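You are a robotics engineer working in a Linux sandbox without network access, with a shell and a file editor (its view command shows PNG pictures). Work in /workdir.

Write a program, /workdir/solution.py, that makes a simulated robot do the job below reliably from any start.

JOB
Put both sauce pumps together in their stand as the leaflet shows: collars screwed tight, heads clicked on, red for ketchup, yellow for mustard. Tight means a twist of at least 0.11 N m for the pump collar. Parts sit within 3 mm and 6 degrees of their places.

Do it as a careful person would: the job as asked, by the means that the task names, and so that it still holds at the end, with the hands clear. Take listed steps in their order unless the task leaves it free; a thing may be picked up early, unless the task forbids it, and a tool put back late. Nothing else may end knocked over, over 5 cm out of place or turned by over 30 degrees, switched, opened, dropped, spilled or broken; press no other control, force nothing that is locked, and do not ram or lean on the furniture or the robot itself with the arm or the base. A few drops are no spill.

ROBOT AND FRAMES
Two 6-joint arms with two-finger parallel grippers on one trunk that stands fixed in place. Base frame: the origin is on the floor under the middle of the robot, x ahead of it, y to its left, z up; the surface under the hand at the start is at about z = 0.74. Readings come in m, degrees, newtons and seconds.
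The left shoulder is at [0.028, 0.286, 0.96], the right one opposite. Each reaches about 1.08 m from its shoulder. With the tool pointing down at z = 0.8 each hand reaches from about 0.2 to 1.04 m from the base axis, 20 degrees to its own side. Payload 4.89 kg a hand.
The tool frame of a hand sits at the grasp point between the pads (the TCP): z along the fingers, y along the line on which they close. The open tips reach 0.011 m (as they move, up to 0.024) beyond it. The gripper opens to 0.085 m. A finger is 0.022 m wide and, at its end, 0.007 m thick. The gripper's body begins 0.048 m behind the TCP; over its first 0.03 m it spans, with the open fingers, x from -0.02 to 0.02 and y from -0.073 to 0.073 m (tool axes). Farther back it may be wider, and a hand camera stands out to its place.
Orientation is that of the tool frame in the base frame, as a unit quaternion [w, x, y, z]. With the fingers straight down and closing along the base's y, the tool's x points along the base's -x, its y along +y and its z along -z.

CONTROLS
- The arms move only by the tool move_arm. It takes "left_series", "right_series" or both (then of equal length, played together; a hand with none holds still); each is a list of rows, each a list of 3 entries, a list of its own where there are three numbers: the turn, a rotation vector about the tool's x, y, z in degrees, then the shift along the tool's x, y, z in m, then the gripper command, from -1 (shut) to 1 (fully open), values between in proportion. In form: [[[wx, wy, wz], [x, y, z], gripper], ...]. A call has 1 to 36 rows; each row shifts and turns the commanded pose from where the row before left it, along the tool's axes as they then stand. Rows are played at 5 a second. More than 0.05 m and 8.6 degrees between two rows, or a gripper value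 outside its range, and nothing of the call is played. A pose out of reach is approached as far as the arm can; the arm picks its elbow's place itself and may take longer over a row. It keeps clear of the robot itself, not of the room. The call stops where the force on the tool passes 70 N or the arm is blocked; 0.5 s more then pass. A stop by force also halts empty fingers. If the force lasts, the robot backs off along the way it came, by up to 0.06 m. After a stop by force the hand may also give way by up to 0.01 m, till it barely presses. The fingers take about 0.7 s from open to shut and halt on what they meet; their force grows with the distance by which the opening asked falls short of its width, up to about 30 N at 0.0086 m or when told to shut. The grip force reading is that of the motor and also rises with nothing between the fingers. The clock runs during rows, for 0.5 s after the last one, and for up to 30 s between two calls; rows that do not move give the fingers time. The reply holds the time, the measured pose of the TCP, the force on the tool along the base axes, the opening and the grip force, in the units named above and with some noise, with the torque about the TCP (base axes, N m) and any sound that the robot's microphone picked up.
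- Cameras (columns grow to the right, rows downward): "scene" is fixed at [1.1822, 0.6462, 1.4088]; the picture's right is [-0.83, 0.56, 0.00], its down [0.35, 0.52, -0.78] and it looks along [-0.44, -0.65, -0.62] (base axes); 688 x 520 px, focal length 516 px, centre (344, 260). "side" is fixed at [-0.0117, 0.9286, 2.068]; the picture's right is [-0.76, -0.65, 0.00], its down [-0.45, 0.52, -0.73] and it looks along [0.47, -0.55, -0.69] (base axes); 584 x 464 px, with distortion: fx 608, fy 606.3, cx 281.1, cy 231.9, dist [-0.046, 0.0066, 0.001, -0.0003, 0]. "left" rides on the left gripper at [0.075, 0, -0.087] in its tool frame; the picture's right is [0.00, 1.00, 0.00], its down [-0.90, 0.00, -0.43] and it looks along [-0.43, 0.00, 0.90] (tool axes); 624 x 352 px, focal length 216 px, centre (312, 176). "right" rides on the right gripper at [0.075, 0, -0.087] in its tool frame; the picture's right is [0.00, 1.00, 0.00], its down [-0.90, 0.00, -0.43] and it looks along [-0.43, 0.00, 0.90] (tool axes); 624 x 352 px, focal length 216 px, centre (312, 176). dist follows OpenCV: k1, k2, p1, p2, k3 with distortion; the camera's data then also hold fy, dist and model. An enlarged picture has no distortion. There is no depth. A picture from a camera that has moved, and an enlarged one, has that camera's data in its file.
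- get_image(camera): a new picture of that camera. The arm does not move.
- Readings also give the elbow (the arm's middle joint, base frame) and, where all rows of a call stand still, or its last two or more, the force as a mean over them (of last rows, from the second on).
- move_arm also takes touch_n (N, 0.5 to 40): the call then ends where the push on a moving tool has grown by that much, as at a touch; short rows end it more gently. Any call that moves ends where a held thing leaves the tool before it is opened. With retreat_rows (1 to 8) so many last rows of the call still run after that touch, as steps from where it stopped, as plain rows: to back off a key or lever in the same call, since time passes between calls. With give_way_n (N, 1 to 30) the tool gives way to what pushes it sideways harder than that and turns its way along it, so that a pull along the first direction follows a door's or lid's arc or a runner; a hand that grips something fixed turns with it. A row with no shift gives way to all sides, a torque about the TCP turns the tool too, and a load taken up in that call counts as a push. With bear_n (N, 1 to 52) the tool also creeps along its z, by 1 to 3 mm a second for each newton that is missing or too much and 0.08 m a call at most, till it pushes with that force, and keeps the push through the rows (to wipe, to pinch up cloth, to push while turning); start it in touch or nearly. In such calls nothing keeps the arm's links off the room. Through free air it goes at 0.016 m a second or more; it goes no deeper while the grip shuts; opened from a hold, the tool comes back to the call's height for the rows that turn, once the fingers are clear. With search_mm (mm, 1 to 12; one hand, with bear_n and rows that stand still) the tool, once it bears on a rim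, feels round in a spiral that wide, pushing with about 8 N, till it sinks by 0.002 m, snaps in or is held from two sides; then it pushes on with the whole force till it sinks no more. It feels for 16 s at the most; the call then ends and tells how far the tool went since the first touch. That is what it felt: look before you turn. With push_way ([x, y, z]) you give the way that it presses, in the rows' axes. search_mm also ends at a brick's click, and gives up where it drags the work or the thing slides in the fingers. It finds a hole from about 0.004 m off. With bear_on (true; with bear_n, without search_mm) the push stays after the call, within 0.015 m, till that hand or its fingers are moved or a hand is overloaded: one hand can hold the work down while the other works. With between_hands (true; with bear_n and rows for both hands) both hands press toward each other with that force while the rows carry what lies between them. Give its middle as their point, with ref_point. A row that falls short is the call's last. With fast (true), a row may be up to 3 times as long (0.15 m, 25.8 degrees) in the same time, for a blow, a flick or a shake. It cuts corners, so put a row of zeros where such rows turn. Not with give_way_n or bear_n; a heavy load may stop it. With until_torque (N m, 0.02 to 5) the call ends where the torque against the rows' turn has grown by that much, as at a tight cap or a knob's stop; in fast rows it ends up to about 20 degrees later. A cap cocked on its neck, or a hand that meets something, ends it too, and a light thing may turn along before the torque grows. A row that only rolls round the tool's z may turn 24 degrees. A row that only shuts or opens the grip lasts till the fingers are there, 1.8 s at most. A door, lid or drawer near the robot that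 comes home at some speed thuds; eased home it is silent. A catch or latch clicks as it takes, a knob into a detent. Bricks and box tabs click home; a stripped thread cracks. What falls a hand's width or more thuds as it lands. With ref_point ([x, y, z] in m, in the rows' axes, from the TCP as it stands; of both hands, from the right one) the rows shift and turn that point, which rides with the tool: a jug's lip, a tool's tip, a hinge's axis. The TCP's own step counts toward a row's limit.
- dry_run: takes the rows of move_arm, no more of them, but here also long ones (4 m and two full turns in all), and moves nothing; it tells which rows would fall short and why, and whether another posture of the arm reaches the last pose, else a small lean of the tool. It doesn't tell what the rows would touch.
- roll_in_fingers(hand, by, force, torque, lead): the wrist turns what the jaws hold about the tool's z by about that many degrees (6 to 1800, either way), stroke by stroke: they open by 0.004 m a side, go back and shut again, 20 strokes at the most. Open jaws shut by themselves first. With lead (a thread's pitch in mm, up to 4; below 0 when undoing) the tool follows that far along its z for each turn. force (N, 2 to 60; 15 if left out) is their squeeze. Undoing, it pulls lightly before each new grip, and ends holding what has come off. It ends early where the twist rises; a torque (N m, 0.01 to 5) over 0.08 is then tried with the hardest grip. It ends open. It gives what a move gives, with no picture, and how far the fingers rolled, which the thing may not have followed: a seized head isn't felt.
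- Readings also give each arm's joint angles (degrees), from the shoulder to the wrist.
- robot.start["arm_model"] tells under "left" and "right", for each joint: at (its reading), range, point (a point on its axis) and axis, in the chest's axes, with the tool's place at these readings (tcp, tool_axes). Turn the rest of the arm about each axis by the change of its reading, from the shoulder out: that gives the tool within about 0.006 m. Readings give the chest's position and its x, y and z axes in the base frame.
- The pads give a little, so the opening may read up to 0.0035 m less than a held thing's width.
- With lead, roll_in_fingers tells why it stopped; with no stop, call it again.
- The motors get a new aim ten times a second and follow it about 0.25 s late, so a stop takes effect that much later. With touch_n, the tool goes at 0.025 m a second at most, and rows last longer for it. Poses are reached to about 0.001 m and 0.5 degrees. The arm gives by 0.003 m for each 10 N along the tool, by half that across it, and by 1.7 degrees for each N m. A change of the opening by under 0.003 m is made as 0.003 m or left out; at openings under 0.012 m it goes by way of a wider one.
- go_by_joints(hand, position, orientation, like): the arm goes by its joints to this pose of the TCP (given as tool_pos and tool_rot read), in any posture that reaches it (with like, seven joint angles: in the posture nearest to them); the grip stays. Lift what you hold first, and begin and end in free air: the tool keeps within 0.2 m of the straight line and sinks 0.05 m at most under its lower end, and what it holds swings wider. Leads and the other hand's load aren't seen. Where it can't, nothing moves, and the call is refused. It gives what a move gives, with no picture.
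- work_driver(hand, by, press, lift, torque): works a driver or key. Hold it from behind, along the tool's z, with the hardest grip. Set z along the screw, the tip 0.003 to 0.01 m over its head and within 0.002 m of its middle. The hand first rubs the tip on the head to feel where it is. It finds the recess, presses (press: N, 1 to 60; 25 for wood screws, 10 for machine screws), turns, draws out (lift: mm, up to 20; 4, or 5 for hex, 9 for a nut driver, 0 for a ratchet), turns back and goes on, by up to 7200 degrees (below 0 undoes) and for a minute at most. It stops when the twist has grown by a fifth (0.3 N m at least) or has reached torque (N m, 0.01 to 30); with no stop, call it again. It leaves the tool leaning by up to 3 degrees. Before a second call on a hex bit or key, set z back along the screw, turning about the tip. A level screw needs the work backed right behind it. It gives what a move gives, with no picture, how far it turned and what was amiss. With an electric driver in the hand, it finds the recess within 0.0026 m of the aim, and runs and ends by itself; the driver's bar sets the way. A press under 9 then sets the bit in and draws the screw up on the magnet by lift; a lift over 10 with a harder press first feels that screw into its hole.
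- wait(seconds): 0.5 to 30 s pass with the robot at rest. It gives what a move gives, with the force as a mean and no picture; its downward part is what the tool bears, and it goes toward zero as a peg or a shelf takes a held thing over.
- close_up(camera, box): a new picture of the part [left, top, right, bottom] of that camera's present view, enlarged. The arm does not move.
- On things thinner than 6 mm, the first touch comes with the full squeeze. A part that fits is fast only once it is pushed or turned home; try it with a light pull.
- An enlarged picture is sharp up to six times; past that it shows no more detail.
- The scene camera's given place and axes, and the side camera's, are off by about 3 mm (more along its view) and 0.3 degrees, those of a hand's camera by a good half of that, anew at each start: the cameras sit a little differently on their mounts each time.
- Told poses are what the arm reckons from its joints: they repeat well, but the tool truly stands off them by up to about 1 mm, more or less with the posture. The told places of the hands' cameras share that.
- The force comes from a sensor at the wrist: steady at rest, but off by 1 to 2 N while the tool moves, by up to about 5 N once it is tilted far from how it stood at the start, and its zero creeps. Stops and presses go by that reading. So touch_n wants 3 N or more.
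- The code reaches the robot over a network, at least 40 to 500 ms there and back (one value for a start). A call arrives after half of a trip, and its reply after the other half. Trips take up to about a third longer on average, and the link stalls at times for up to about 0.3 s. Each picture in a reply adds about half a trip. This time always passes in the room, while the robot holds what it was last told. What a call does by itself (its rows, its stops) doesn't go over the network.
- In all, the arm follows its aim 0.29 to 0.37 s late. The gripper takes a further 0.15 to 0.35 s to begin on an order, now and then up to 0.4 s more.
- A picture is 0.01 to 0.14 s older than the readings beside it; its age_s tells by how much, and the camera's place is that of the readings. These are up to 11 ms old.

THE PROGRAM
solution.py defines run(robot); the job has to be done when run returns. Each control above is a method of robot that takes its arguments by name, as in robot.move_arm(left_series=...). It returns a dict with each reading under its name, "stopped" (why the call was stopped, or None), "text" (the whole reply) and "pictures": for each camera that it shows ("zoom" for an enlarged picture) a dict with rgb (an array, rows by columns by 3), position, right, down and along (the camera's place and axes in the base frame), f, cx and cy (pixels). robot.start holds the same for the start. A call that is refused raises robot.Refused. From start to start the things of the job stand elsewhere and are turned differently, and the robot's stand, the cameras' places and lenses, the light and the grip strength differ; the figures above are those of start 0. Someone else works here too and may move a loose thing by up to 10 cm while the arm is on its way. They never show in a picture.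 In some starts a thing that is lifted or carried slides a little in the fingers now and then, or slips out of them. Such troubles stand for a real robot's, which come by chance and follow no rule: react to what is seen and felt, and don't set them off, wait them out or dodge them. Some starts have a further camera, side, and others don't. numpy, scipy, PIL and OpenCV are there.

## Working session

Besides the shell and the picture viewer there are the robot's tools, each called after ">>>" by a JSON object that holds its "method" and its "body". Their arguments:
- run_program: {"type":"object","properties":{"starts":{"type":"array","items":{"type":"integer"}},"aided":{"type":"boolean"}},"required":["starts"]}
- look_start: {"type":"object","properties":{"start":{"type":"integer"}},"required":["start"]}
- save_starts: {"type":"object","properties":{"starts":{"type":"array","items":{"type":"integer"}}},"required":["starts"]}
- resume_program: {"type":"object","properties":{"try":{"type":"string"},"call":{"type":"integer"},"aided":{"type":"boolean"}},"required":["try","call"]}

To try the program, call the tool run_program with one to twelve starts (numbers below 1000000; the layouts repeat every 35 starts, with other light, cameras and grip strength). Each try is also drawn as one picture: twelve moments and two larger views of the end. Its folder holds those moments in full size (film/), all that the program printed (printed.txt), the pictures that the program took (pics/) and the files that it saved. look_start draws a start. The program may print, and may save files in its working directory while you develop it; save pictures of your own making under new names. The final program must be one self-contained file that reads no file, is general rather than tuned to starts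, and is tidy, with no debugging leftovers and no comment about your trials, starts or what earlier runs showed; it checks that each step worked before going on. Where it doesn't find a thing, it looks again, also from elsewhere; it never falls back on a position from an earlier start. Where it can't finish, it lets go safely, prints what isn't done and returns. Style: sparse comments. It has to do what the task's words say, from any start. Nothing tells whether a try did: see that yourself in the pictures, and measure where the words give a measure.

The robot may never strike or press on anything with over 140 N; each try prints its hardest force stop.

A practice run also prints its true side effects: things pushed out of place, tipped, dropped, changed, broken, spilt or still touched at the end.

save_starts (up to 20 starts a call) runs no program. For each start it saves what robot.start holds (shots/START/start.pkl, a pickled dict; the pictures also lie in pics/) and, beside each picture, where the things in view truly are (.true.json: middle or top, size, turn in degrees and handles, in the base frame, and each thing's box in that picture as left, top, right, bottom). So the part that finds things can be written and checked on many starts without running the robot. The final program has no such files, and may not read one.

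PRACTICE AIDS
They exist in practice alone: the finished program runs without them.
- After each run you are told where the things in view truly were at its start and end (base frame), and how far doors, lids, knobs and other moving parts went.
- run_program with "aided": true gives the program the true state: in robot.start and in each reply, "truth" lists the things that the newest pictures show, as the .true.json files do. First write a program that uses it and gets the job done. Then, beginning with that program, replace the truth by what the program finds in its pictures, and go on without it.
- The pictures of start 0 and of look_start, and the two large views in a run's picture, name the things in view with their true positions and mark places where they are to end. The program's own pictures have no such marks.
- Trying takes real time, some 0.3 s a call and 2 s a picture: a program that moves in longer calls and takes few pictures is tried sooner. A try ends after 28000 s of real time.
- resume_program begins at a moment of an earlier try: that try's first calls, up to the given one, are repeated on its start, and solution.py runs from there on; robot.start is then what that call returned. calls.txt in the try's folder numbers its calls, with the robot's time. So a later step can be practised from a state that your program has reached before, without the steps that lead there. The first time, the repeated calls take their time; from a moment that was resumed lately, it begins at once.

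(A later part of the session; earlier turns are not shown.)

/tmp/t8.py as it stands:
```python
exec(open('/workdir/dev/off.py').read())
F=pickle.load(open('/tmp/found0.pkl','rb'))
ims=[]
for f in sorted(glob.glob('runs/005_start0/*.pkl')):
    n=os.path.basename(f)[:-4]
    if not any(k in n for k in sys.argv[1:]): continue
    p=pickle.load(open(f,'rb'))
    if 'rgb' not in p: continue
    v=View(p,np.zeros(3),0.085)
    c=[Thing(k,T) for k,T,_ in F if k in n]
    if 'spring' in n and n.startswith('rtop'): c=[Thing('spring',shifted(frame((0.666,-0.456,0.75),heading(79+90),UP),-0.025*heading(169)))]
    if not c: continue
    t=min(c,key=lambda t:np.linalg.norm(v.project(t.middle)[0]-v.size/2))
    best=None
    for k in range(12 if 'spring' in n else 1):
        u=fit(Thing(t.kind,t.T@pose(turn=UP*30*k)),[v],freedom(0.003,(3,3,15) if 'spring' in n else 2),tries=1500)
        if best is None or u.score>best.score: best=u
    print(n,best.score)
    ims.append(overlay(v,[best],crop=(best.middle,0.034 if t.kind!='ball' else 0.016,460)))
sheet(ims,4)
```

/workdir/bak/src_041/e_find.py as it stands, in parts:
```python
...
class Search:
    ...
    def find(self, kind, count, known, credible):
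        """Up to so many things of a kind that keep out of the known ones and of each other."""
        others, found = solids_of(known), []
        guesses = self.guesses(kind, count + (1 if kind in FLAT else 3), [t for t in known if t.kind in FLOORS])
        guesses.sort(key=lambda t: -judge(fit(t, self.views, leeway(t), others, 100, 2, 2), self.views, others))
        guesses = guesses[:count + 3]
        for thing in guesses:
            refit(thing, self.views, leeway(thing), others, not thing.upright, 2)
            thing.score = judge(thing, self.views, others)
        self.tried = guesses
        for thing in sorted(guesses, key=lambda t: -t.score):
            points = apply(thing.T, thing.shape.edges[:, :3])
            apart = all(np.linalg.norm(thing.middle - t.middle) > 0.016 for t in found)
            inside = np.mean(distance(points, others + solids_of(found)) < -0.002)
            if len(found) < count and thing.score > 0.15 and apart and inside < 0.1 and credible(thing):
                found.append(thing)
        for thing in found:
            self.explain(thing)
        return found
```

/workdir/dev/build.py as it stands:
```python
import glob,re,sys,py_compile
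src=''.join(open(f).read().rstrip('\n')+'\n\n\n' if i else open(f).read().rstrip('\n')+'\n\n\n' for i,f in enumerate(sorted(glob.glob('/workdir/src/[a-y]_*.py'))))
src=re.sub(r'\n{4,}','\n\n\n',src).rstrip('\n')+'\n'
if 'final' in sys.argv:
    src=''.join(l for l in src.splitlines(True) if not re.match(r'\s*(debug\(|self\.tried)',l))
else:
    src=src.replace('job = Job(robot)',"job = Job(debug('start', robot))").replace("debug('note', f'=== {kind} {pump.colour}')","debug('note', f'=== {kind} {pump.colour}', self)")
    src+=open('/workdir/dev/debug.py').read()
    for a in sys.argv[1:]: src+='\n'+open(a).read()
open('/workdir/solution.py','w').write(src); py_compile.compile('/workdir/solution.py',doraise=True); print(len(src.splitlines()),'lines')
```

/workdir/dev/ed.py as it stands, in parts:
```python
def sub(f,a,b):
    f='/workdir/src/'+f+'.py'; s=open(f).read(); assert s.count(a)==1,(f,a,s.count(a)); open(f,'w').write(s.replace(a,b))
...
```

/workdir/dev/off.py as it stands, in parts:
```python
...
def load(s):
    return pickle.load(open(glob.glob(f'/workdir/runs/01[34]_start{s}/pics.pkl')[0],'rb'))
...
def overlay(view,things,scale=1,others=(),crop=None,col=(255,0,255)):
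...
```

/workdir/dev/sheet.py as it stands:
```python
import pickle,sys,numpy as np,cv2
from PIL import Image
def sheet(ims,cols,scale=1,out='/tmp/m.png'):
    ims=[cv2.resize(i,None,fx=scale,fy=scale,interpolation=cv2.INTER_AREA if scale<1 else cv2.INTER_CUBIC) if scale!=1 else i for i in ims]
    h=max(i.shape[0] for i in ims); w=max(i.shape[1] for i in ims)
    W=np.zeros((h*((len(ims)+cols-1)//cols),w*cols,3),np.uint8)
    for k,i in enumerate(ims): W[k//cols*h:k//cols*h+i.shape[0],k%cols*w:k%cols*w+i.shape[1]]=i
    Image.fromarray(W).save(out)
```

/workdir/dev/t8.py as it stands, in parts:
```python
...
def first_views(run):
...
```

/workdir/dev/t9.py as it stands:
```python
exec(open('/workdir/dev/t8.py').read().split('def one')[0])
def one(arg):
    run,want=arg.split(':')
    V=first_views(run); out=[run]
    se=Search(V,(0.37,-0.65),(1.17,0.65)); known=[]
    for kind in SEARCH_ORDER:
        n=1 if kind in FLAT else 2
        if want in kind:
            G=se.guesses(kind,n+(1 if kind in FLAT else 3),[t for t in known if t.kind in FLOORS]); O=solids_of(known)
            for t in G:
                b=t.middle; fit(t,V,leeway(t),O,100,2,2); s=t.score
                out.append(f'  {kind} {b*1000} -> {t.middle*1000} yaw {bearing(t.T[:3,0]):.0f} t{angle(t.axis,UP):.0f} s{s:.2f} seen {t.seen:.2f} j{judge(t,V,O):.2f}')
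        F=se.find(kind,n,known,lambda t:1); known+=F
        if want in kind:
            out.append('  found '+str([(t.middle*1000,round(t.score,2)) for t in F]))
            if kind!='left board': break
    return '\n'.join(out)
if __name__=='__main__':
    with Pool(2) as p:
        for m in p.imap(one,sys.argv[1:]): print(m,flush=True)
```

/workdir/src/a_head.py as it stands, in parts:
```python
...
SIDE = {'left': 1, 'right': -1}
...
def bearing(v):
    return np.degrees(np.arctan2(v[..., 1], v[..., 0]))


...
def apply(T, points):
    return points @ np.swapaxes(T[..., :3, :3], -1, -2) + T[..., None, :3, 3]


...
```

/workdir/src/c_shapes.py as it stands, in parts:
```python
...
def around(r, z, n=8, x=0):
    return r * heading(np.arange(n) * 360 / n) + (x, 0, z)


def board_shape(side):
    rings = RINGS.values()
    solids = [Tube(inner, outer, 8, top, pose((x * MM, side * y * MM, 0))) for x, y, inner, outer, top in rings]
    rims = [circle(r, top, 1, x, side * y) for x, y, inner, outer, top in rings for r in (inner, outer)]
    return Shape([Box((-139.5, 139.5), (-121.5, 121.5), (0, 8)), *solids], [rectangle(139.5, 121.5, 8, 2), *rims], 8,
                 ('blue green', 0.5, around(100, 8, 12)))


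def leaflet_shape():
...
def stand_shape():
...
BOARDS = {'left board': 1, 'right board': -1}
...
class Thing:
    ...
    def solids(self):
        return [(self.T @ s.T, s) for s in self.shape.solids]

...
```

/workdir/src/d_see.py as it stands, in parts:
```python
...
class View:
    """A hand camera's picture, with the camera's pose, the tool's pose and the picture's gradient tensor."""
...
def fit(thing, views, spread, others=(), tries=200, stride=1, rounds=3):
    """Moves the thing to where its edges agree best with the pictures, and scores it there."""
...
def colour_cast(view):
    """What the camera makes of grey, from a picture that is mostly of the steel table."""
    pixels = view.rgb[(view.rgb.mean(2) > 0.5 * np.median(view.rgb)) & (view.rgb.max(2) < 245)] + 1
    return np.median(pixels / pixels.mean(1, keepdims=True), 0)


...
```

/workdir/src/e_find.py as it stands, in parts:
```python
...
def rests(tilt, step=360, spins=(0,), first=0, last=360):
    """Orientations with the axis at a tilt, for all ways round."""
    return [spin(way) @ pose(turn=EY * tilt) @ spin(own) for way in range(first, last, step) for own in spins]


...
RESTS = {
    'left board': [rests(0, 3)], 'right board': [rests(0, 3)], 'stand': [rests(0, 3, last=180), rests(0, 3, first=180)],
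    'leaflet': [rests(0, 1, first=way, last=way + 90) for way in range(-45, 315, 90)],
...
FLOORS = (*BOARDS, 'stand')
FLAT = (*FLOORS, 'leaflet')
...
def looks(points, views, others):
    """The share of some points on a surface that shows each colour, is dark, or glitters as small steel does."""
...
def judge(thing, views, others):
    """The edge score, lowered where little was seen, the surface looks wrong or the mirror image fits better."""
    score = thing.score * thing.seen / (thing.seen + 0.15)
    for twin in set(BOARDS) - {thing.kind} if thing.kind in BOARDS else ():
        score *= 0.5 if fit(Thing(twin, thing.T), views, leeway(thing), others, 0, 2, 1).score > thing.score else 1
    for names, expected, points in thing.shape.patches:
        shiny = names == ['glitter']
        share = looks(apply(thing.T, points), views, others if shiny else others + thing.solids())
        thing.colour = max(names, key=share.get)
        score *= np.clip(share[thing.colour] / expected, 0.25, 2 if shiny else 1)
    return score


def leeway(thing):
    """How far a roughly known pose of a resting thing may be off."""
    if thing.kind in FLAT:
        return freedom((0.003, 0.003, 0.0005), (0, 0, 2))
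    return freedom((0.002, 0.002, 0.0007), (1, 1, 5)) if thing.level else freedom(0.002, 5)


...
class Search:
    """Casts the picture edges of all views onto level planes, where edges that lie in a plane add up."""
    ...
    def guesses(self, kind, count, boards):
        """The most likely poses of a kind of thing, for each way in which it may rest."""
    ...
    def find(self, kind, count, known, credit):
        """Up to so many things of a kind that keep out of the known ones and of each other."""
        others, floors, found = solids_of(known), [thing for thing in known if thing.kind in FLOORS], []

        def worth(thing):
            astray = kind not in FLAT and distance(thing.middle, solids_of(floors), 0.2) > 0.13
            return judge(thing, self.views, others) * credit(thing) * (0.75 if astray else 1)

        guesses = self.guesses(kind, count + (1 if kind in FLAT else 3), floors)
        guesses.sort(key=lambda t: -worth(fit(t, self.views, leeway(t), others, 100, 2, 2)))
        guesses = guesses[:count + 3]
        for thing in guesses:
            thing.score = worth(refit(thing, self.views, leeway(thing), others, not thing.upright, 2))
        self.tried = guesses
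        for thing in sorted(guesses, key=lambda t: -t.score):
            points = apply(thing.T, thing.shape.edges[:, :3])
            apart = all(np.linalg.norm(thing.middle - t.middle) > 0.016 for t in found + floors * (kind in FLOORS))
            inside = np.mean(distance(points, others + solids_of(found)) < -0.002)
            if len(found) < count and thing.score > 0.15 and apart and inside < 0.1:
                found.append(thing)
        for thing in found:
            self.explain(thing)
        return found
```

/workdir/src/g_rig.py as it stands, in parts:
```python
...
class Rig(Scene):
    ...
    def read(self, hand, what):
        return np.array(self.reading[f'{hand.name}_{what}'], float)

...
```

View /tmp/m.png

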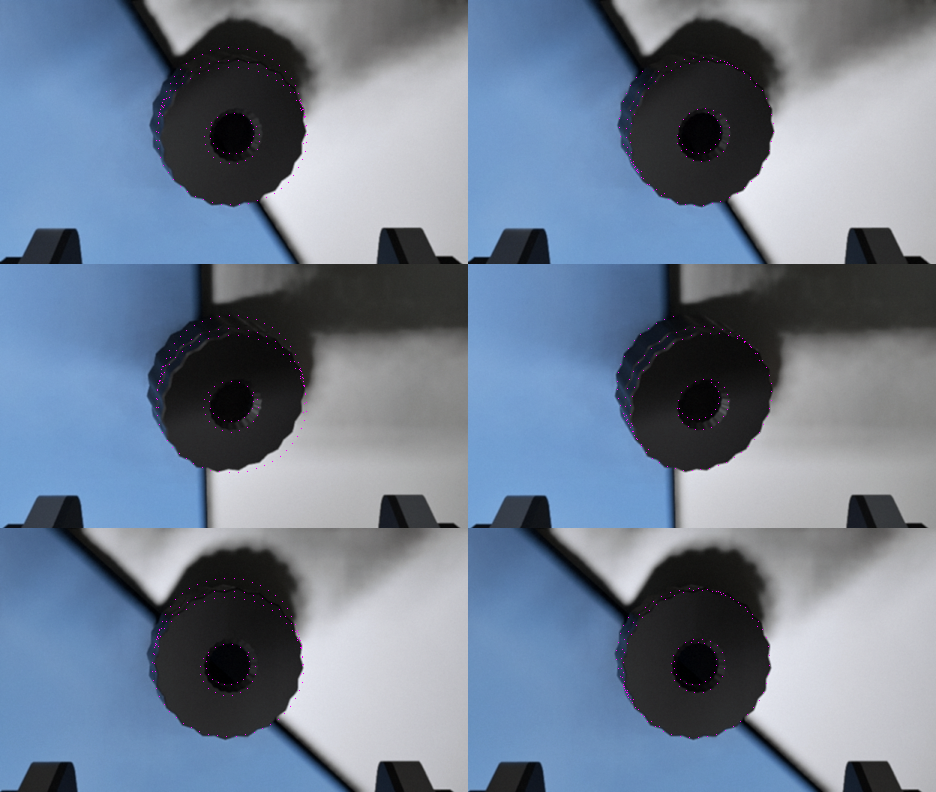

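```bash
cd /workdir; export OMP_NUM_THREADS=1; RUNS=$(ls runs | grep -E '^(047|043|046)_start' | tr '\n' ' '); echo $RUNS; (time python3 dev/t8.py $RUNS) > /tmp/before.txt 2>&1; cat /tmp/before.txt
```

```text
043_start106 043_start108 043_start115 043_start118 043_start119 043_start121 043_start134 043_start135 043_start136 043_start137 046_start115 046_start136 047_start1400 047_start1401 047_start1402 047_start1403 047_start1404 047_start1405 047_start1406 047_start1407 047_start1408 047_start1409 047_start1410 047_start1411
043_start106 lef 0.47; rig 0.40; sta 0.36; lea 0.43; jar 0.59 0.55t9 (0.28t90F11); cov 0.54 0.47; hea 0.69 0.55t23; bar 0.39 0.36 (0.23t85F7); col 0.42 0.39 (0.18t87F20); plu 0.39 0.38 (0.30t88F10); spr 0.36 0.28 (0.11); bal 0.55F9 0.52 (0.07F20)
043_start108 lef 0.44; rig 0.50; sta 0.39; lea 0.47; jar 0.64t9 0.60t10 (0.36t91F9); cov 0.56 0.50; hea 0.59t22 0.44t18; bar 0.53t87 0.42; col 0.45 0.39 (0.25t92F6); plu 0.50 0.41t94; spr 0.45t90 0.31 (0.10); bal 0.60 0.56 (0.03F26)
043_start115 lef 0.42; rig 0.43; sta 0.32; lea 0.35; jar 0.55t10 0.42 (0.28t87F8); cov 0.54 0.43; hea 0.53 0.40t21; bar 0.46 0.35 (0.23t89F8); col 0.36 0.35 (0.20t92F7); plu 0.35 0.31 (0.23t94); spr 0.31 0.23 (0.07); bal 0.43 0.33 (0.05F23)
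043_start118 lef 0.46; rig 0.51; sta 0.39; lea 0.50; jar 0.64 0.60t8 (0.29t89F25); cov 0.57 0.48; hea 0.65 0.44t21; bar 0.44 0.43 (0.22t83F7); col 0.43 0.41t18 (0.21t88F20); plu 0.47 0.45 (0.24t88); spr 0.34t89 0.29 (0.09); bal 0.47 0.44 (0.04F20)
043_start119 lef 0.49; rig 0.46; sta 0.40; lea 0.45; jar 0.67 0.56; cov 0.57 0.40; hea 0.62 0.48t18; bar 0.45 0.39 (0.22t91); col 0.35 0.34t18 (0.23t89F7); plu 0.53 0.41 (0.22t87F8); spr 0.34 0.25t90 (0.11); bal 0.54 0.49 (0.05F26)
043_start121 lef 0.48; rig 0.50; sta 0.41; lea 0.51; jar 0.59 0.53t9 (0.33t95); cov 0.51 0.51; hea 0.55 0.46; bar 0.47t87 0.37t86 (0.26t84F7); col 0.44 0.37t21 (0.25t95); plu 0.43 0.26t93F7; spr 0.60t91 0.30 (0.08); bal 0.44 0.44 (0.12)
043_start134 lef 0.43; rig 0.49; sta 0.45; lea 0.49; jar 0.65 0.55 (0.26t88F16); cov 0.55 0.54; hea 0.66 0.49; bar 0.44 0.42 (0.23t89F16); col 0.42 0.38t22 (0.30t86); plu 0.53t88 0.53t94; spr 0.42t91 0.36 (0.11); bal 0.72 0.45 (0.03F24)
043_start135 lef 0.43; rig 0.41; sta 0.37; lea 0.42; jar 0.56 0.55; cov 0.57 0.46; hea 0.54 0.45; bar 0.45 0.40 (0.23t88F11); col 0.41 0.37t20 (0.27t94F6); plu 0.55t95F7 0.30t89; spr 0.36 0.23 (0.09); bal 0.53 0.42 (0.04F20)
043_start136 lef 0.49; rig 0.45; sta 0.38; lea 0.46; jar 0.57t11 0.57t10 (0.39t92F10); cov 0.57 0.43; hea 0.57 0.47; bar 0.46t86 0.39 (0.30t93F9); col 0.37t16 0.36 (0.23t91F10); plu 0.45 0.38 (0.27t95); spr 0.35 0.31 (0.09); bal 0.54 0.46 (0.03F24)
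043_start137 lef 0.43; rig 0.50; sta 0.36; lea 0.47; jar 0.65 0.54; cov 0.51 0.49; hea 0.66 0.34t17; bar 0.54t86 0.45t87; col 0.42 0.39 (0.17t90F8); plu 0.41 0.41 (0.22t88); spr 0.33 0.20 (0.11); bal 0.38 0.35 (0.03)
046_start115 lef 0.40; rig 0.44; sta 0.32; lea 0.34; jar 0.55t10 0.44 (0.30t89F8); cov 0.51 0.43; hea 0.54 0.40t20; bar 0.43 0.35 (0.25t85); col 0.36 0.36 (0.23t95); plu 0.35 0.28 (0.27t97); spr 0.29 0.27 (0.08); bal 0.41 0.29 (0.04F22)
046_start136 lef 0.48; rig 0.49; sta 0.39; lea 0.45; jar 0.59t11 0.54t10 (0.39t91F10); cov 0.57 0.48; hea 0.59 0.44; bar 0.45t88 0.43 (0.27t90); col 0.40 0.38t16 (0.24t92F11); plu 0.41 0.38 (0.29t91F9); spr 0.37 0.29 (0.08); bal 0.53 0.53 (0.03F22)
047_start1400 lef 0.46; rig 0.51; sta 0.38; lea 0.44; jar 0.56 0.55; cov 0.55 0.52; hea 0.58 0.47; bar 0.41 0.38 (0.26t91); col 0.39t19 0.39 (0.22t87F21); plu 0.54t94 0.38 (0.27t96); spr 0.38t89 0.31 (0.14); bal 0.63 0.49 (0.05F20)
047_start1401 lef 0.47; rig 0.42; sta 0.38; lea 0.44; jar 0.63 0.58t9 (0.30t89F25); cov 0.56 0.49; hea 0.68 0.52t23; bar 0.42 0.36 (0.24t85F7); col 0.43 0.38 (0.17t87F20); plu 0.43 0.39 (0.28t86F11); spr 0.34 0.33 (0.10); bal 0.57F9 0.49 (0.06F20)
047_start1402 lef 0.43; rig 0.51; sta 0.38; lea 0.45; jar 0.52t11 0.47 (0.29t91F9); cov 0.50 0.50; hea 0.67 0.48; bar 0.50 0.41 (0.24t89F10); col 0.43 0.39t20 (0.18t90F11); plu 0.44 0.40 (0.34t95); spr 0.35 0.30 (0.08); bal 0.52 0.42 (0.06F22)
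047_start1403 lef 0.42; rig 0.49; sta 0.37; lea 0.40; jar 0.67t9 0.59t11 (0.40t92); cov 0.55 0.50; hea 0.62t22 0.44t17; bar 0.58t88 0.40; col 0.44 0.42 (0.24t92F6); plu 0.50 0.48t95; spr 0.44t90 0.35 (0.10); bal 0.71 0.56 (0.04F26)
047_start1404 lef 0.48; rig 0.50; sta 0.39; lea 0.42; jar 0.61t8 0.59t10 (0.41t92F11); cov 0.54 0.48; hea 0.61 0.50; bar 0.37 0.32t91 (0.27t92F6); col 0.38 0.37t16; plu 0.50 0.38t95 (0.27t96); spr 0.41 0.30 (0.08); bal 0.49 0.45 (0.04F26)
047_start1405 lef 0.45; rig 0.53; sta 0.43; lea 0.46; jar 0.62 0.58 (0.33t90F9); cov 0.54 0.54; hea 0.61 0.53; bar 0.49 0.39 (0.26t84); col 0.45t21 0.41 (0.19t91F7); plu 0.50t95F7 0.44 (0.29t96); spr 0.36 0.35 (0.11); bal 0.76 0.37 (0.03F6)
047_start1406 lef 0.47; rig 0.49; sta 0.36; lea 0.40; jar 0.69t8 0.53t8 (0.28t90F22); cov 0.54 0.52; hea 0.64 0.29t20; bar 0.44 0.38 (0.31t86F10); col 0.46 0.43 (0.21t90F10); plu 0.46 0.45 (0.24t96); spr 0.33 0.22t90 (0.11); bal 0.58 0.47 (0.03F24)
047_start1407 lef 0.48; rig 0.46; sta 0.41; lea 0.45; jar 0.61t9 0.60t9 (0.37t92F15); cov 0.58 0.47; hea 0.54 0.44t22; bar 0.48t86 0.41 (0.27t92); col 0.39t19 0.38 (0.18t91F6); plu 0.48 0.34 (0.22t97); spr 0.35 0.31 (0.09); bal 0.67 0.52 (0.03F20)
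047_start1408 lef 0.47; rig 0.45; sta 0.32; lea 0.40; jar 0.61 0.50t9; cov 0.56 0.45; hea 0.53t82 0.52; bar 0.50t86 0.35 (0.22t86F12); col 0.40 0.36 (0.22t91); plu 0.45 0.38 (0.23t96); spr 0.42t90 0.33 (0.08); bal 0.53 0.47 (0.03F20)
047_start1409 lef 0.41; rig 0.29; sta 0.36; lea 0.46; jar 0.63t10F7 0.48 (0.35t92F10); cov 0.52 0.43; hea 0.56t24 0.42; bar 0.40 0.30 (0.25t92F8); col 0.37 0.23 (0.16); plu 0.40 0.40 (0.25t90F7); spr 0.36 0.25 (0.09); bal 0.45 0.40 (0.37)
047_start1410 lef 0.45; rig 0.47; sta 0.40; lea 0.46; jar 0.56t10 0.55 (0.33t89F8); cov 0.53 0.46; hea 0.61 0.41t21; bar 0.45 0.37 (0.36t86F9); col 0.38 0.35 (0.19t90F11); plu 0.38 0.35 (0.32t91F11); spr 0.37 0.23 (0.08t90); bal 0.47 0.29 (0.04F22)
047_start1411 lef 0.42; rig 0.50; sta 0.37; lea 0.38; jar 0.62t8 0.50 (0.41t89F15); cov 0.51 0.50; hea 0.65 0.43; bar 0.39 0.36t89 (0.34t89F11); col 0.43 0.39t21 (0.26t89F11); plu 0.45 0.42 (0.31t93F9); spr 0.31 0.22 (0.09); bal 0.53 0.52 (0.03F22)

real	6m46.069s
user	12m51.637s
sys	0m11.471s
```

```bash
cd /workdir; export OMP_NUM_THREADS=1; python3 dev/t9.py "047_start1409:right board"; cat > /tmp/v.py <<'E'
exec(open('/workdir/dev/t8.py').read().split('def one')[0])
run='047_start1409'
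V=first_views(run)
se=Search(V,(0.37,-0.65),(1.17,0.65)); known=[]
for kind in FLAT: known+=se.find(kind,1,known,lambda t:1)
ims=[overlay(v,known,0.75) for v in V[1::2]]
cv2.imwrite('/tmp/m.png',np.vstack([np.hstack(ims[i:i+2]) for i in (0,2,4,6)])[...,::-1])
E
python3 /tmp/v.py
```

```text
047_start1409
  right board [796. 286. 744.] -> [795.   286.   743.94] yaw -0 t0 s0.26 seen 3.48 j0.12
  right board [754. 286. 744.] -> [754.86 285.34 743.38] yaw 180 t0 s0.31 seen 3.44 j0.29
  found [(array([754.86, 285.34, 743.38]), np.float64(0.29))]
```

View /tmp/m.png

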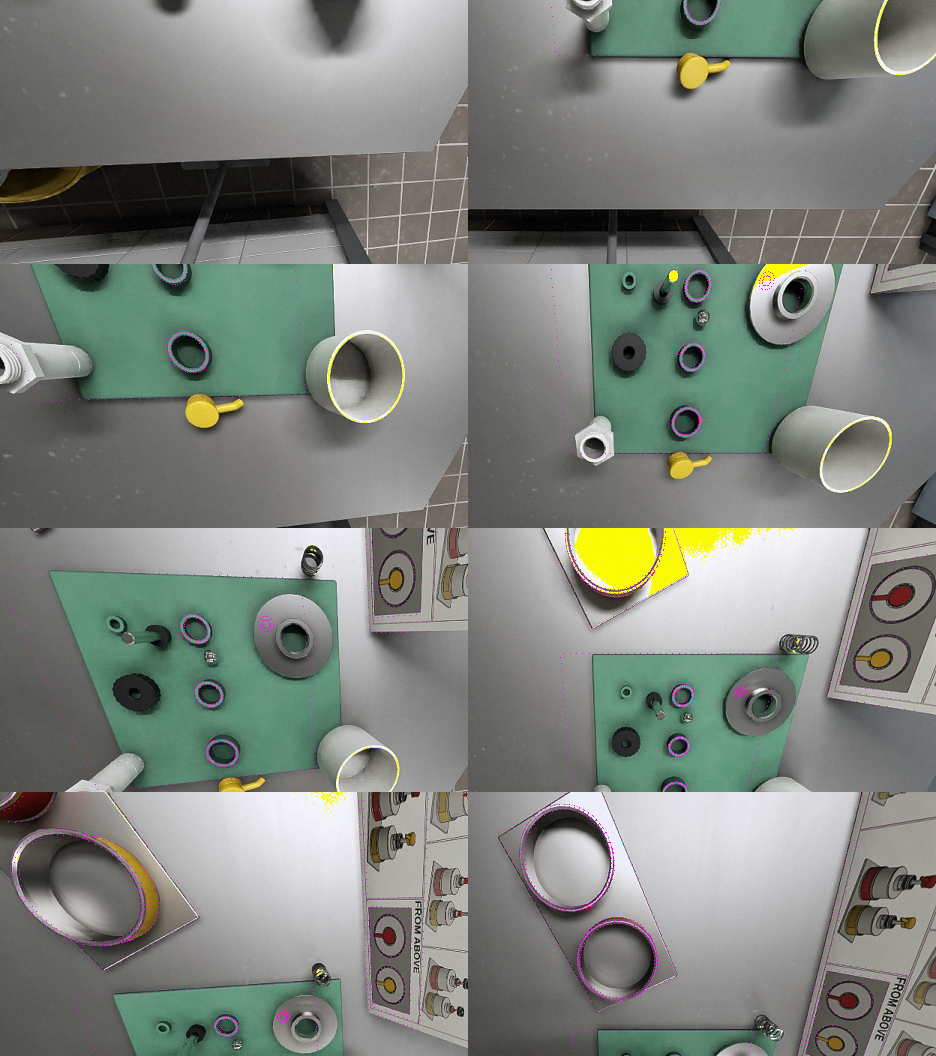

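```bash
cd /workdir; export OMP_NUM_THREADS=1; cat > dev/t10.py <<'E'
exec(open('/workdir/dev/t8.py').read().split('def one')[0])
def one(run):
    V=first_views(run); out=[run]
    se=Search(V,(0.37,-0.65),(1.17,0.65))
    for kind in BOARDS:
        for t in se.guesses(kind,6,[]):
            fit(t,V,leeway(t),[],100,2,2)
            share=looks(apply(t.T,t.shape.patches[0][2]),V,t.solids())
            out.append(f'  {kind} {t.middle*1000} yaw {bearing(t.T[:3,0]):.0f} s{t.score:.2f} j{judge(t,V,[]):.2f} blue {share["blue"]:.2f} green {share["green"]:.2f}')
    return '\n'.join(out)
if __name__=='__main__':
    with Pool(2) as p:
        for m in p.imap(one,sys.argv[1:]): print(m,flush=True)
E
python3 dev/t10.py 047_start1409 046_start136 047_start1400 047_start1408
```

```text
047_start1409
  left board [ 793.82 -283.97  743.72] yaw -0 s0.37 j0.18 blue 0.00 green 0.86
  left board [ 753.1  -283.67  744.29] yaw 180 s0.42 j0.41 blue 0.00 green 0.84
  left board [795.67 285.29 743.21] yaw -0 s0.39 j0.37 blue 0.72 green 0.00
  left board [ 793.78 -214.32  743.35] yaw -0 s0.22 j0.21 blue 0.00 green 0.52
  left board [ 776.5  -264.9   744.02] yaw 90 s0.19 j0.09 blue 0.00 green 0.82
  left board [ 776.23 -301.9   744.11] yaw -90 s0.23 j0.11 blue 0.00 green 0.86
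  right board [ 794.04 -283.81  744.05] yaw -0 s0.55 j0.53 blue 0.00 green 0.88
  right board [795.   286.   743.94] yaw -0 s0.26 j0.12 blue 0.72 green 0.00
  right board [754.86 285.34 743.38] yaw 180 s0.31 j0.29 blue 0.78 green 0.00
  right board [ 753.02 -283.81  744.18] yaw 180 s0.26 j0.13 blue 0.00 green 0.84
  right board [ 776.69 -301.86  744.24] yaw -90 s0.24 j0.23 blue 0.00 green 0.88
  right board [ 793.87 -213.64  743.34] yaw -0 s0.21 j0.10 blue 0.00 green 0.54
046_start136
  left board [795.96 285.19 743.72] yaw -0 s0.50 j0.48 blue 0.86 green 0.00
  left board [ 794.7  -276.09  743.74] yaw -0 s0.34 j0.16 blue 0.00 green 0.74
  left board [ 753.92 -275.1   744.3 ] yaw 180 s0.36 j0.35 blue 0.00 green 0.72
  left board [755.3  285.44 744.18] yaw -180 s0.26 j0.12 blue 0.84 green 0.00
  left board [ 794.8  -206.6   743.59] yaw -0 s0.21 j0.21 blue 0.00 green 0.57
  left board [841.14   6.69 743.95] yaw 176 s0.16 j0.04 blue 0.00 green 0.00
  right board [ 794.74 -275.34  743.93] yaw -0 s0.51 j0.49 blue 0.00 green 0.72
  right board [795.69 285.44 743.6 ] yaw -0 s0.35 j0.17 blue 0.86 green 0.00
  right board [755.2  285.18 744.09] yaw -180 s0.39 j0.37 blue 0.84 green 0.00
  right board [ 753.8  -275.28  744.07] yaw 179 s0.21 j0.10 blue 0.00 green 0.72
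  right board [ 753.84 -275.29  744.08] yaw 179 s0.21 j0.10 blue 0.00 green 0.72
  right board [ 794.76 -347.02  743.66] yaw 0 s0.20 j0.19 blue 0.00 green 0.62
047_start1400
  left board [843.23 234.86 743.46] yaw 0 s0.48 j0.46 blue 0.80 green 0.00
  left board [ 846.94 -334.29  743.83] yaw 0 s0.37 j0.18 blue 0.00 green 0.77
  left board [ 805.75 -334.21  744.35] yaw -180 s0.38 j0.37 blue 0.00 green 0.74
  left board [802.31 235.46 743.68] yaw 180 s0.24 j0.11 blue 0.71 green 0.00
  left board [ 847.   -263.92  743.45] yaw 0 s0.20 j0.10 blue 0.00 green 0.60
  left board [ 829.53 -352.22  744.14] yaw -90 s0.21 j0.20 blue 0.00 green 0.82
  right board [ 846.83 -334.14  743.97] yaw 0 s0.54 j0.51 blue 0.00 green 0.77
  right board [842.74 235.42 743.36] yaw -0 s0.33 j0.16 blue 0.80 green 0.00
  right board [802.34 234.86 743.62] yaw 180 s0.37 j0.35 blue 0.71 green 0.00
  right board [ 805.79 -334.49  744.24] yaw -180 s0.23 j0.11 blue 0.00 green 0.76
  right board [824.33 253.02 743.79] yaw 90 s0.17 j0.16 blue 0.88 green 0.00
  right board [ 846.98 -264.15  743.47] yaw -0 s0.20 j0.09 blue 0.00 green 0.60
047_start1408
  left board [795.59 332.71 743.1 ] yaw -0 s0.49 j0.47 blue 0.83 green 0.00
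  left board [ 796.13 -234.39  743.7 ] yaw -0 s0.35 j0.17 blue 0.00 green 0.85
  left board [ 755.25 -233.76  744.11] yaw 180 s0.34 j0.33 blue 0.00 green 0.75
  left board [755.09 333.3  743.53] yaw 180 s0.25 j0.12 blue 0.80 green 0.00
  left board [ 796.12 -163.96  743.78] yaw -0 s0.19 j0.19 blue 0.00 green 0.55
  left board [ 779.06 -252.21  744.  ] yaw -90 s0.18 j0.09 blue 0.00 green 0.80
  right board [ 796.25 -233.04  743.65] yaw 0 s0.47 j0.45 blue 0.00 green 0.85
  right board [795.21 333.21 743.31] yaw -0 s0.35 j0.17 blue 0.83 green 0.00
  right board [754.9  332.64 743.42] yaw 180 s0.36 j0.35 blue 0.80 green 0.00
  right board [ 755.21 -234.11  744.09] yaw 180 s0.24 j0.12 blue 0.00 green 0.75
  right board [777.13 351.33 743.73] yaw 90 s0.16 j0.16 blue 0.83 green 0.00
  right board [ 796.3  -162.83  743.58] yaw -0 s0.19 j0.09 blue 0.00 green 0.49
```

```bash
cd /workdir; export OMP_NUM_THREADS=1; cat > /tmp/c.py <<'E'
exec(open('/workdir/dev/off.py').read())
seen={}
for d in sorted(glob.glob('/workdir/runs/*_start*/pics'))+sorted(glob.glob('/workdir/shots/*/pics')):
    s=d.split('/')[-2].split('start')[-1]
    if s in seen or not os.path.exists(d+'/000_left.json'): continue
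    r=[]
    for n in SIDE:
        p={**json.load(open(d+f'/000_{n}.json')),'rgb':np.array(Image.open(d+f'/000_{n}.png').convert('RGB'))}
        if 'position' not in p: r=None; break
        v=View(p,np.zeros(3),0.085); v=View(p,np.zeros(3),0.085,colour_cast(v))
        g=np.array([(x,y*SIDE[n],0.748) for x in np.arange(0.66,0.92,0.01) for y in np.arange(0.18,0.4,0.01)])
        k=looks(g,[v],[]); r+=[k['blue'],k['green']]
    if r: seen[s]=r
A=np.array(list(seen.values())); print(len(A),'layouts',len({int(s)%35 for s in seen})); print(A.min(0),A.max(0),np.median(A,0))
for s,r in seen.items():
    if r[0]<0.3 or r[3]<0.3 or r[1]>0.05 or r[2]>0.05: print(s,np.array(r))
E
python3 /tmp/c.py; grep -n "twin\|blue green\|BOARDS\b" src/*.py
```

```text
75 layouts 35
[0. 0. 0. 0.] [0.88 0.62 0.65 0.82] [0.74 0.   0.   0.7 ]
30 [0.   0.61 0.65 0.  ]
135 [0.   0.62 0.53 0.  ]
src/c_shapes.py:132:                 ('blue green', 0.5, around(100, 8, 12)))
src/c_shapes.py:161:BOARDS = {'left board': 1, 'right board': -1}
src/c_shapes.py:198:    'stand': stand_shape(), 'leaflet': leaflet_shape(), **{kind: board_shape(side) for kind, side in BOARDS.items()},
src/e_find.py:21:FLOORS = (*BOARDS, 'stand')
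src/e_find.py:73:    for twin in set(BOARDS) - {thing.kind} if thing.kind in BOARDS else ():
src/e_find.py:74:        score *= 0.5 if fit(Thing(twin, thing.T), views, leeway(thing), others, 0, 2, 1).score > thing.score else 1
src/e_find.py:180:        out = [Thing(kind, board.T @ pose(np.array([RINGS[kind][0], RINGS[kind][1] * BOARDS[board.kind], 8]) * MM))
src/e_find.py:181:               for board in boards if kind in ('barrel', 'spring', 'plunger') and board.kind in BOARDS]
src/f_plan.py:341:        spots = np.vstack([apply(thing.T, grid) for thing in self.things if thing.kind in BOARDS] or [grid])
src/h_job.py:251:        twin = fit(Thing(landmark.kind, place), [side], freedom(0.002, 0), others, 800)
src/h_job.py:252:        debug('fit', self, 'twin', [side], twin, place, others)
src/h_job.py:253:        if twin.score < 0.2:
src/h_job.py:255:        side.eye, shift = side.eye + (place - twin.T)[:3, 3], (place - landmark.T)[:3, 3]
```

```bash
cd /workdir; export OMP_NUM_THREADS=1; python3 dev/t10.py 043_start135 043_start137
```

```text
043_start135
  left board [ 754.36 -236.57  744.12] yaw 180 s0.45 j0.43 blue 0.75 green 0.00
  left board [752.99 334.5  743.58] yaw -179 s0.30 j0.14 blue 0.00 green 0.87
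  left board [793.8  333.96 743.57] yaw 0 s0.34 j0.32 blue 0.00 green 0.72
  left board [ 795.06 -237.36  743.96] yaw -0 s0.22 j0.11 blue 0.71 green 0.00
  left board [ 772.9  -254.08  743.69] yaw -90 s0.19 j0.09 blue 0.78 green 0.00
  left board [754.06 266.12 743.9 ] yaw -180 s0.16 j0.16 blue 0.00 green 0.52
  right board [752.91 333.87 743.32] yaw -180 s0.43 j0.41 blue 0.00 green 0.87
  right board [ 754.71 -237.29  743.67] yaw 180 s0.34 j0.16 blue 0.75 green 0.00
  right board [ 795.07 -236.59  744.24] yaw -0 s0.32 j0.30 blue 0.71 green 0.00
  right board [793.86 334.85 743.66] yaw 0 s0.21 j0.10 blue 0.00 green 0.72
  right board [ 754.98 -166.22  743.68] yaw 180 s0.18 j0.17 blue 0.56 green 0.00
  right board [769.18 351.43 743.93] yaw 90 s0.16 j0.16 blue 0.00 green 0.80
043_start137
  left board [846.79 284.71 743.  ] yaw 0 s0.45 j0.43 blue 0.84 green 0.00
  left board [ 844.37 -285.49  743.6 ] yaw -0 s0.32 j0.15 blue 0.00 green 0.90
  left board [ 804.01 -285.17  744.07] yaw 180 s0.41 j0.40 blue 0.00 green 0.82
  left board [805.92 285.85 743.74] yaw 180 s0.21 j0.10 blue 0.68 green 0.00
  left board [ 825.72 -303.41  743.99] yaw -90 s0.21 j0.20 blue 0.00 green 0.74
  left board [ 828.03 -266.26  743.97] yaw 90 s0.19 j0.09 blue 0.00 green 0.73
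  right board [ 844.92 -285.28  743.94] yaw -0 s0.52 j0.50 blue 0.00 green 0.90
  right board [846.43 285.5  743.38] yaw -0 s0.31 j0.15 blue 0.84 green 0.00
  right board [806.05 284.52 743.59] yaw -180 s0.32 j0.31 blue 0.68 green 0.00
  right board [ 804.06 -285.5   743.99] yaw 180 s0.25 j0.12 blue 0.00 green 0.82
  right board [ 827.94 -266.2   743.96] yaw 90 s0.19 j0.19 blue 0.00 green 0.73
  right board [845.74 216.93 743.73] yaw -0 s0.20 j0.19 blue 0.58 green 0.00
```

```bash
cd /workdir; export OMP_NUM_THREADS=1; cat > /tmp/e.py <<'E'
exec(open('/workdir/dev/ed.py').read())
sub('c_shapes',"def board_shape(side):","def board_shape(colour, side):")
sub('c_shapes',"('blue green', 0.5, around(100, 8, 12)))","(colour, 0.5, around(100, 8, 12)))")
sub('c_shapes',"BOARDS = {'left board': 1, 'right board': -1}","BOARDS = {'blue board': 1, 'green board': -1}    # mirror images of each other")
sub('c_shapes',"    'stand': stand_shape(), 'leaflet': leaflet_shape(), **{kind: board_shape(side) for kind, side in BOARDS.items()},\n",
 "    'stand': stand_shape(), 'leaflet': leaflet_shape(),\n    **{kind: board_shape(kind.split()[0], side) for kind, side in BOARDS.items()},\n")
sub('e_find',"'left board': [rests(0, 3)], 'right board': [rests(0, 3)], 'stand'","'blue board': [rests(0, 3)], 'green board': [rests(0, 3)], 'stand'")
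sub('e_find','''    """The edge score, lowered where little was seen, the surface looks wrong or the mirror image fits better."""''','''    """The edge score, lowered where little was seen or the surface looks wrong."""''')
sub('e_find','''    for twin in set(BOARDS) - {thing.kind} if thing.kind in BOARDS else ():
        score *= 0.5 if fit(Thing(twin, thing.T), views, leeway(thing), others, 0, 2, 1).score > thing.score else 1
''','')
sub('e_find',"self.guesses(kind, count + (1 if kind in FLAT else 3), floors)","self.guesses(kind, count + 3, floors)")
sub('e_find',"for t in found + floors * (kind in FLOORS))","for t in found)")
E
cat dev/ed.py; python3 /tmp/e.py; grep -n "left board\|right board" src/*.py dev/*.py | head
```

```text
def sub(f,a,b):
    f='/workdir/src/'+f+'.py'; s=open(f).read(); assert s.count(a)==1,(f,a,s.count(a)); open(f,'w').write(s.replace(a,b))
def between(f,a,b,new):
    f='/workdir/src/'+f+'.py'; s=open(f).read(); i=s.index(a); j=s.index(b,i) if b else len(s); open(f,'w').write(s[:i]+new+s[j:])
dev/t11.py:5:    order=['left board','right board','stand','leaflet','jar','cover','head','barrel','collar','plunger','spring','ball']
dev/t7.py:6:    for kind,n in (('left board',1),('right board',1),('stand',1),('leaflet',1),('jar',2),('cover',2),('head',2),('barrel',2),('collar',2),('plunger',2),('spring',2),('ball',2)):
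dev/t9.py:16:            if kind!='left board': break
dev/tplan.py:12:            board=[t for t in F if t.kind==('left board' if p.colour=='red' else 'right board')][0]
```

```bash
cd /workdir; export OMP_NUM_THREADS=1; sed -i "s/'left board'/'blue board'/" dev/t9.py; RUNS=$(ls runs | grep -E '^(047|043|046)_start' | tr '\n' ' '); (time python3 dev/t8.py $RUNS) > /tmp/after.txt 2>&1; diff <(sed 's/lef /blu /; s/rig /gre /' /tmp/before.txt) /tmp/after.txt; ls runs | cut -c1-3 | uniq -c | tail -14
```

```text
22c22
< 047_start1409 blu 0.41; gre 0.29; sta 0.36; lea 0.46; jar 0.63t10F7 0.48 (0.35t92F10); cov 0.52 0.43; hea 0.56t24 0.42; bar 0.40 0.30 (0.25t92F8); col 0.37 0.23 (0.16); plu 0.40 0.40 (0.25t90F7); spr 0.36 0.25 (0.09); bal 0.45 0.40 (0.37)
---
> 047_start1409 blu 0.37; gre 0.53; sta 0.36; lea 0.46; jar 0.63t10 0.48 (0.35t92F11); cov 0.52 0.44; hea 0.56t24 0.42; bar 0.40 0.30 (0.25t92F8); col 0.37 0.37t21 (0.16); plu 0.40 0.40 (0.25t90F7); spr 0.36 0.25 (0.09); bal 0.45 0.40 (0.03F13)
26,28c26,28
< real	6m46.069s
< user	12m51.637s
< sys	0m11.471s
---
> real	6m5.234s
> user	11m45.281s
> sys	0m10.580s
      1 034
      1 035
     12 036
      2 037
     12 038
      1 039
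      1 040
      6 041
      1 042
     10 043
      1 044
      1 045
      2 046
     12 047
```

```bash
cd /workdir; python3 dev/build.py final; python3 /tmp/lint.py; awk 'length>120' solution.py | wc -l; grep -c -i "debug\|truth" solution.py; cp -r src bak/src_048; cp solution.py bak/solution_048.py
```

```text
2126 lines
unused top run
undefined set()
0
0
```

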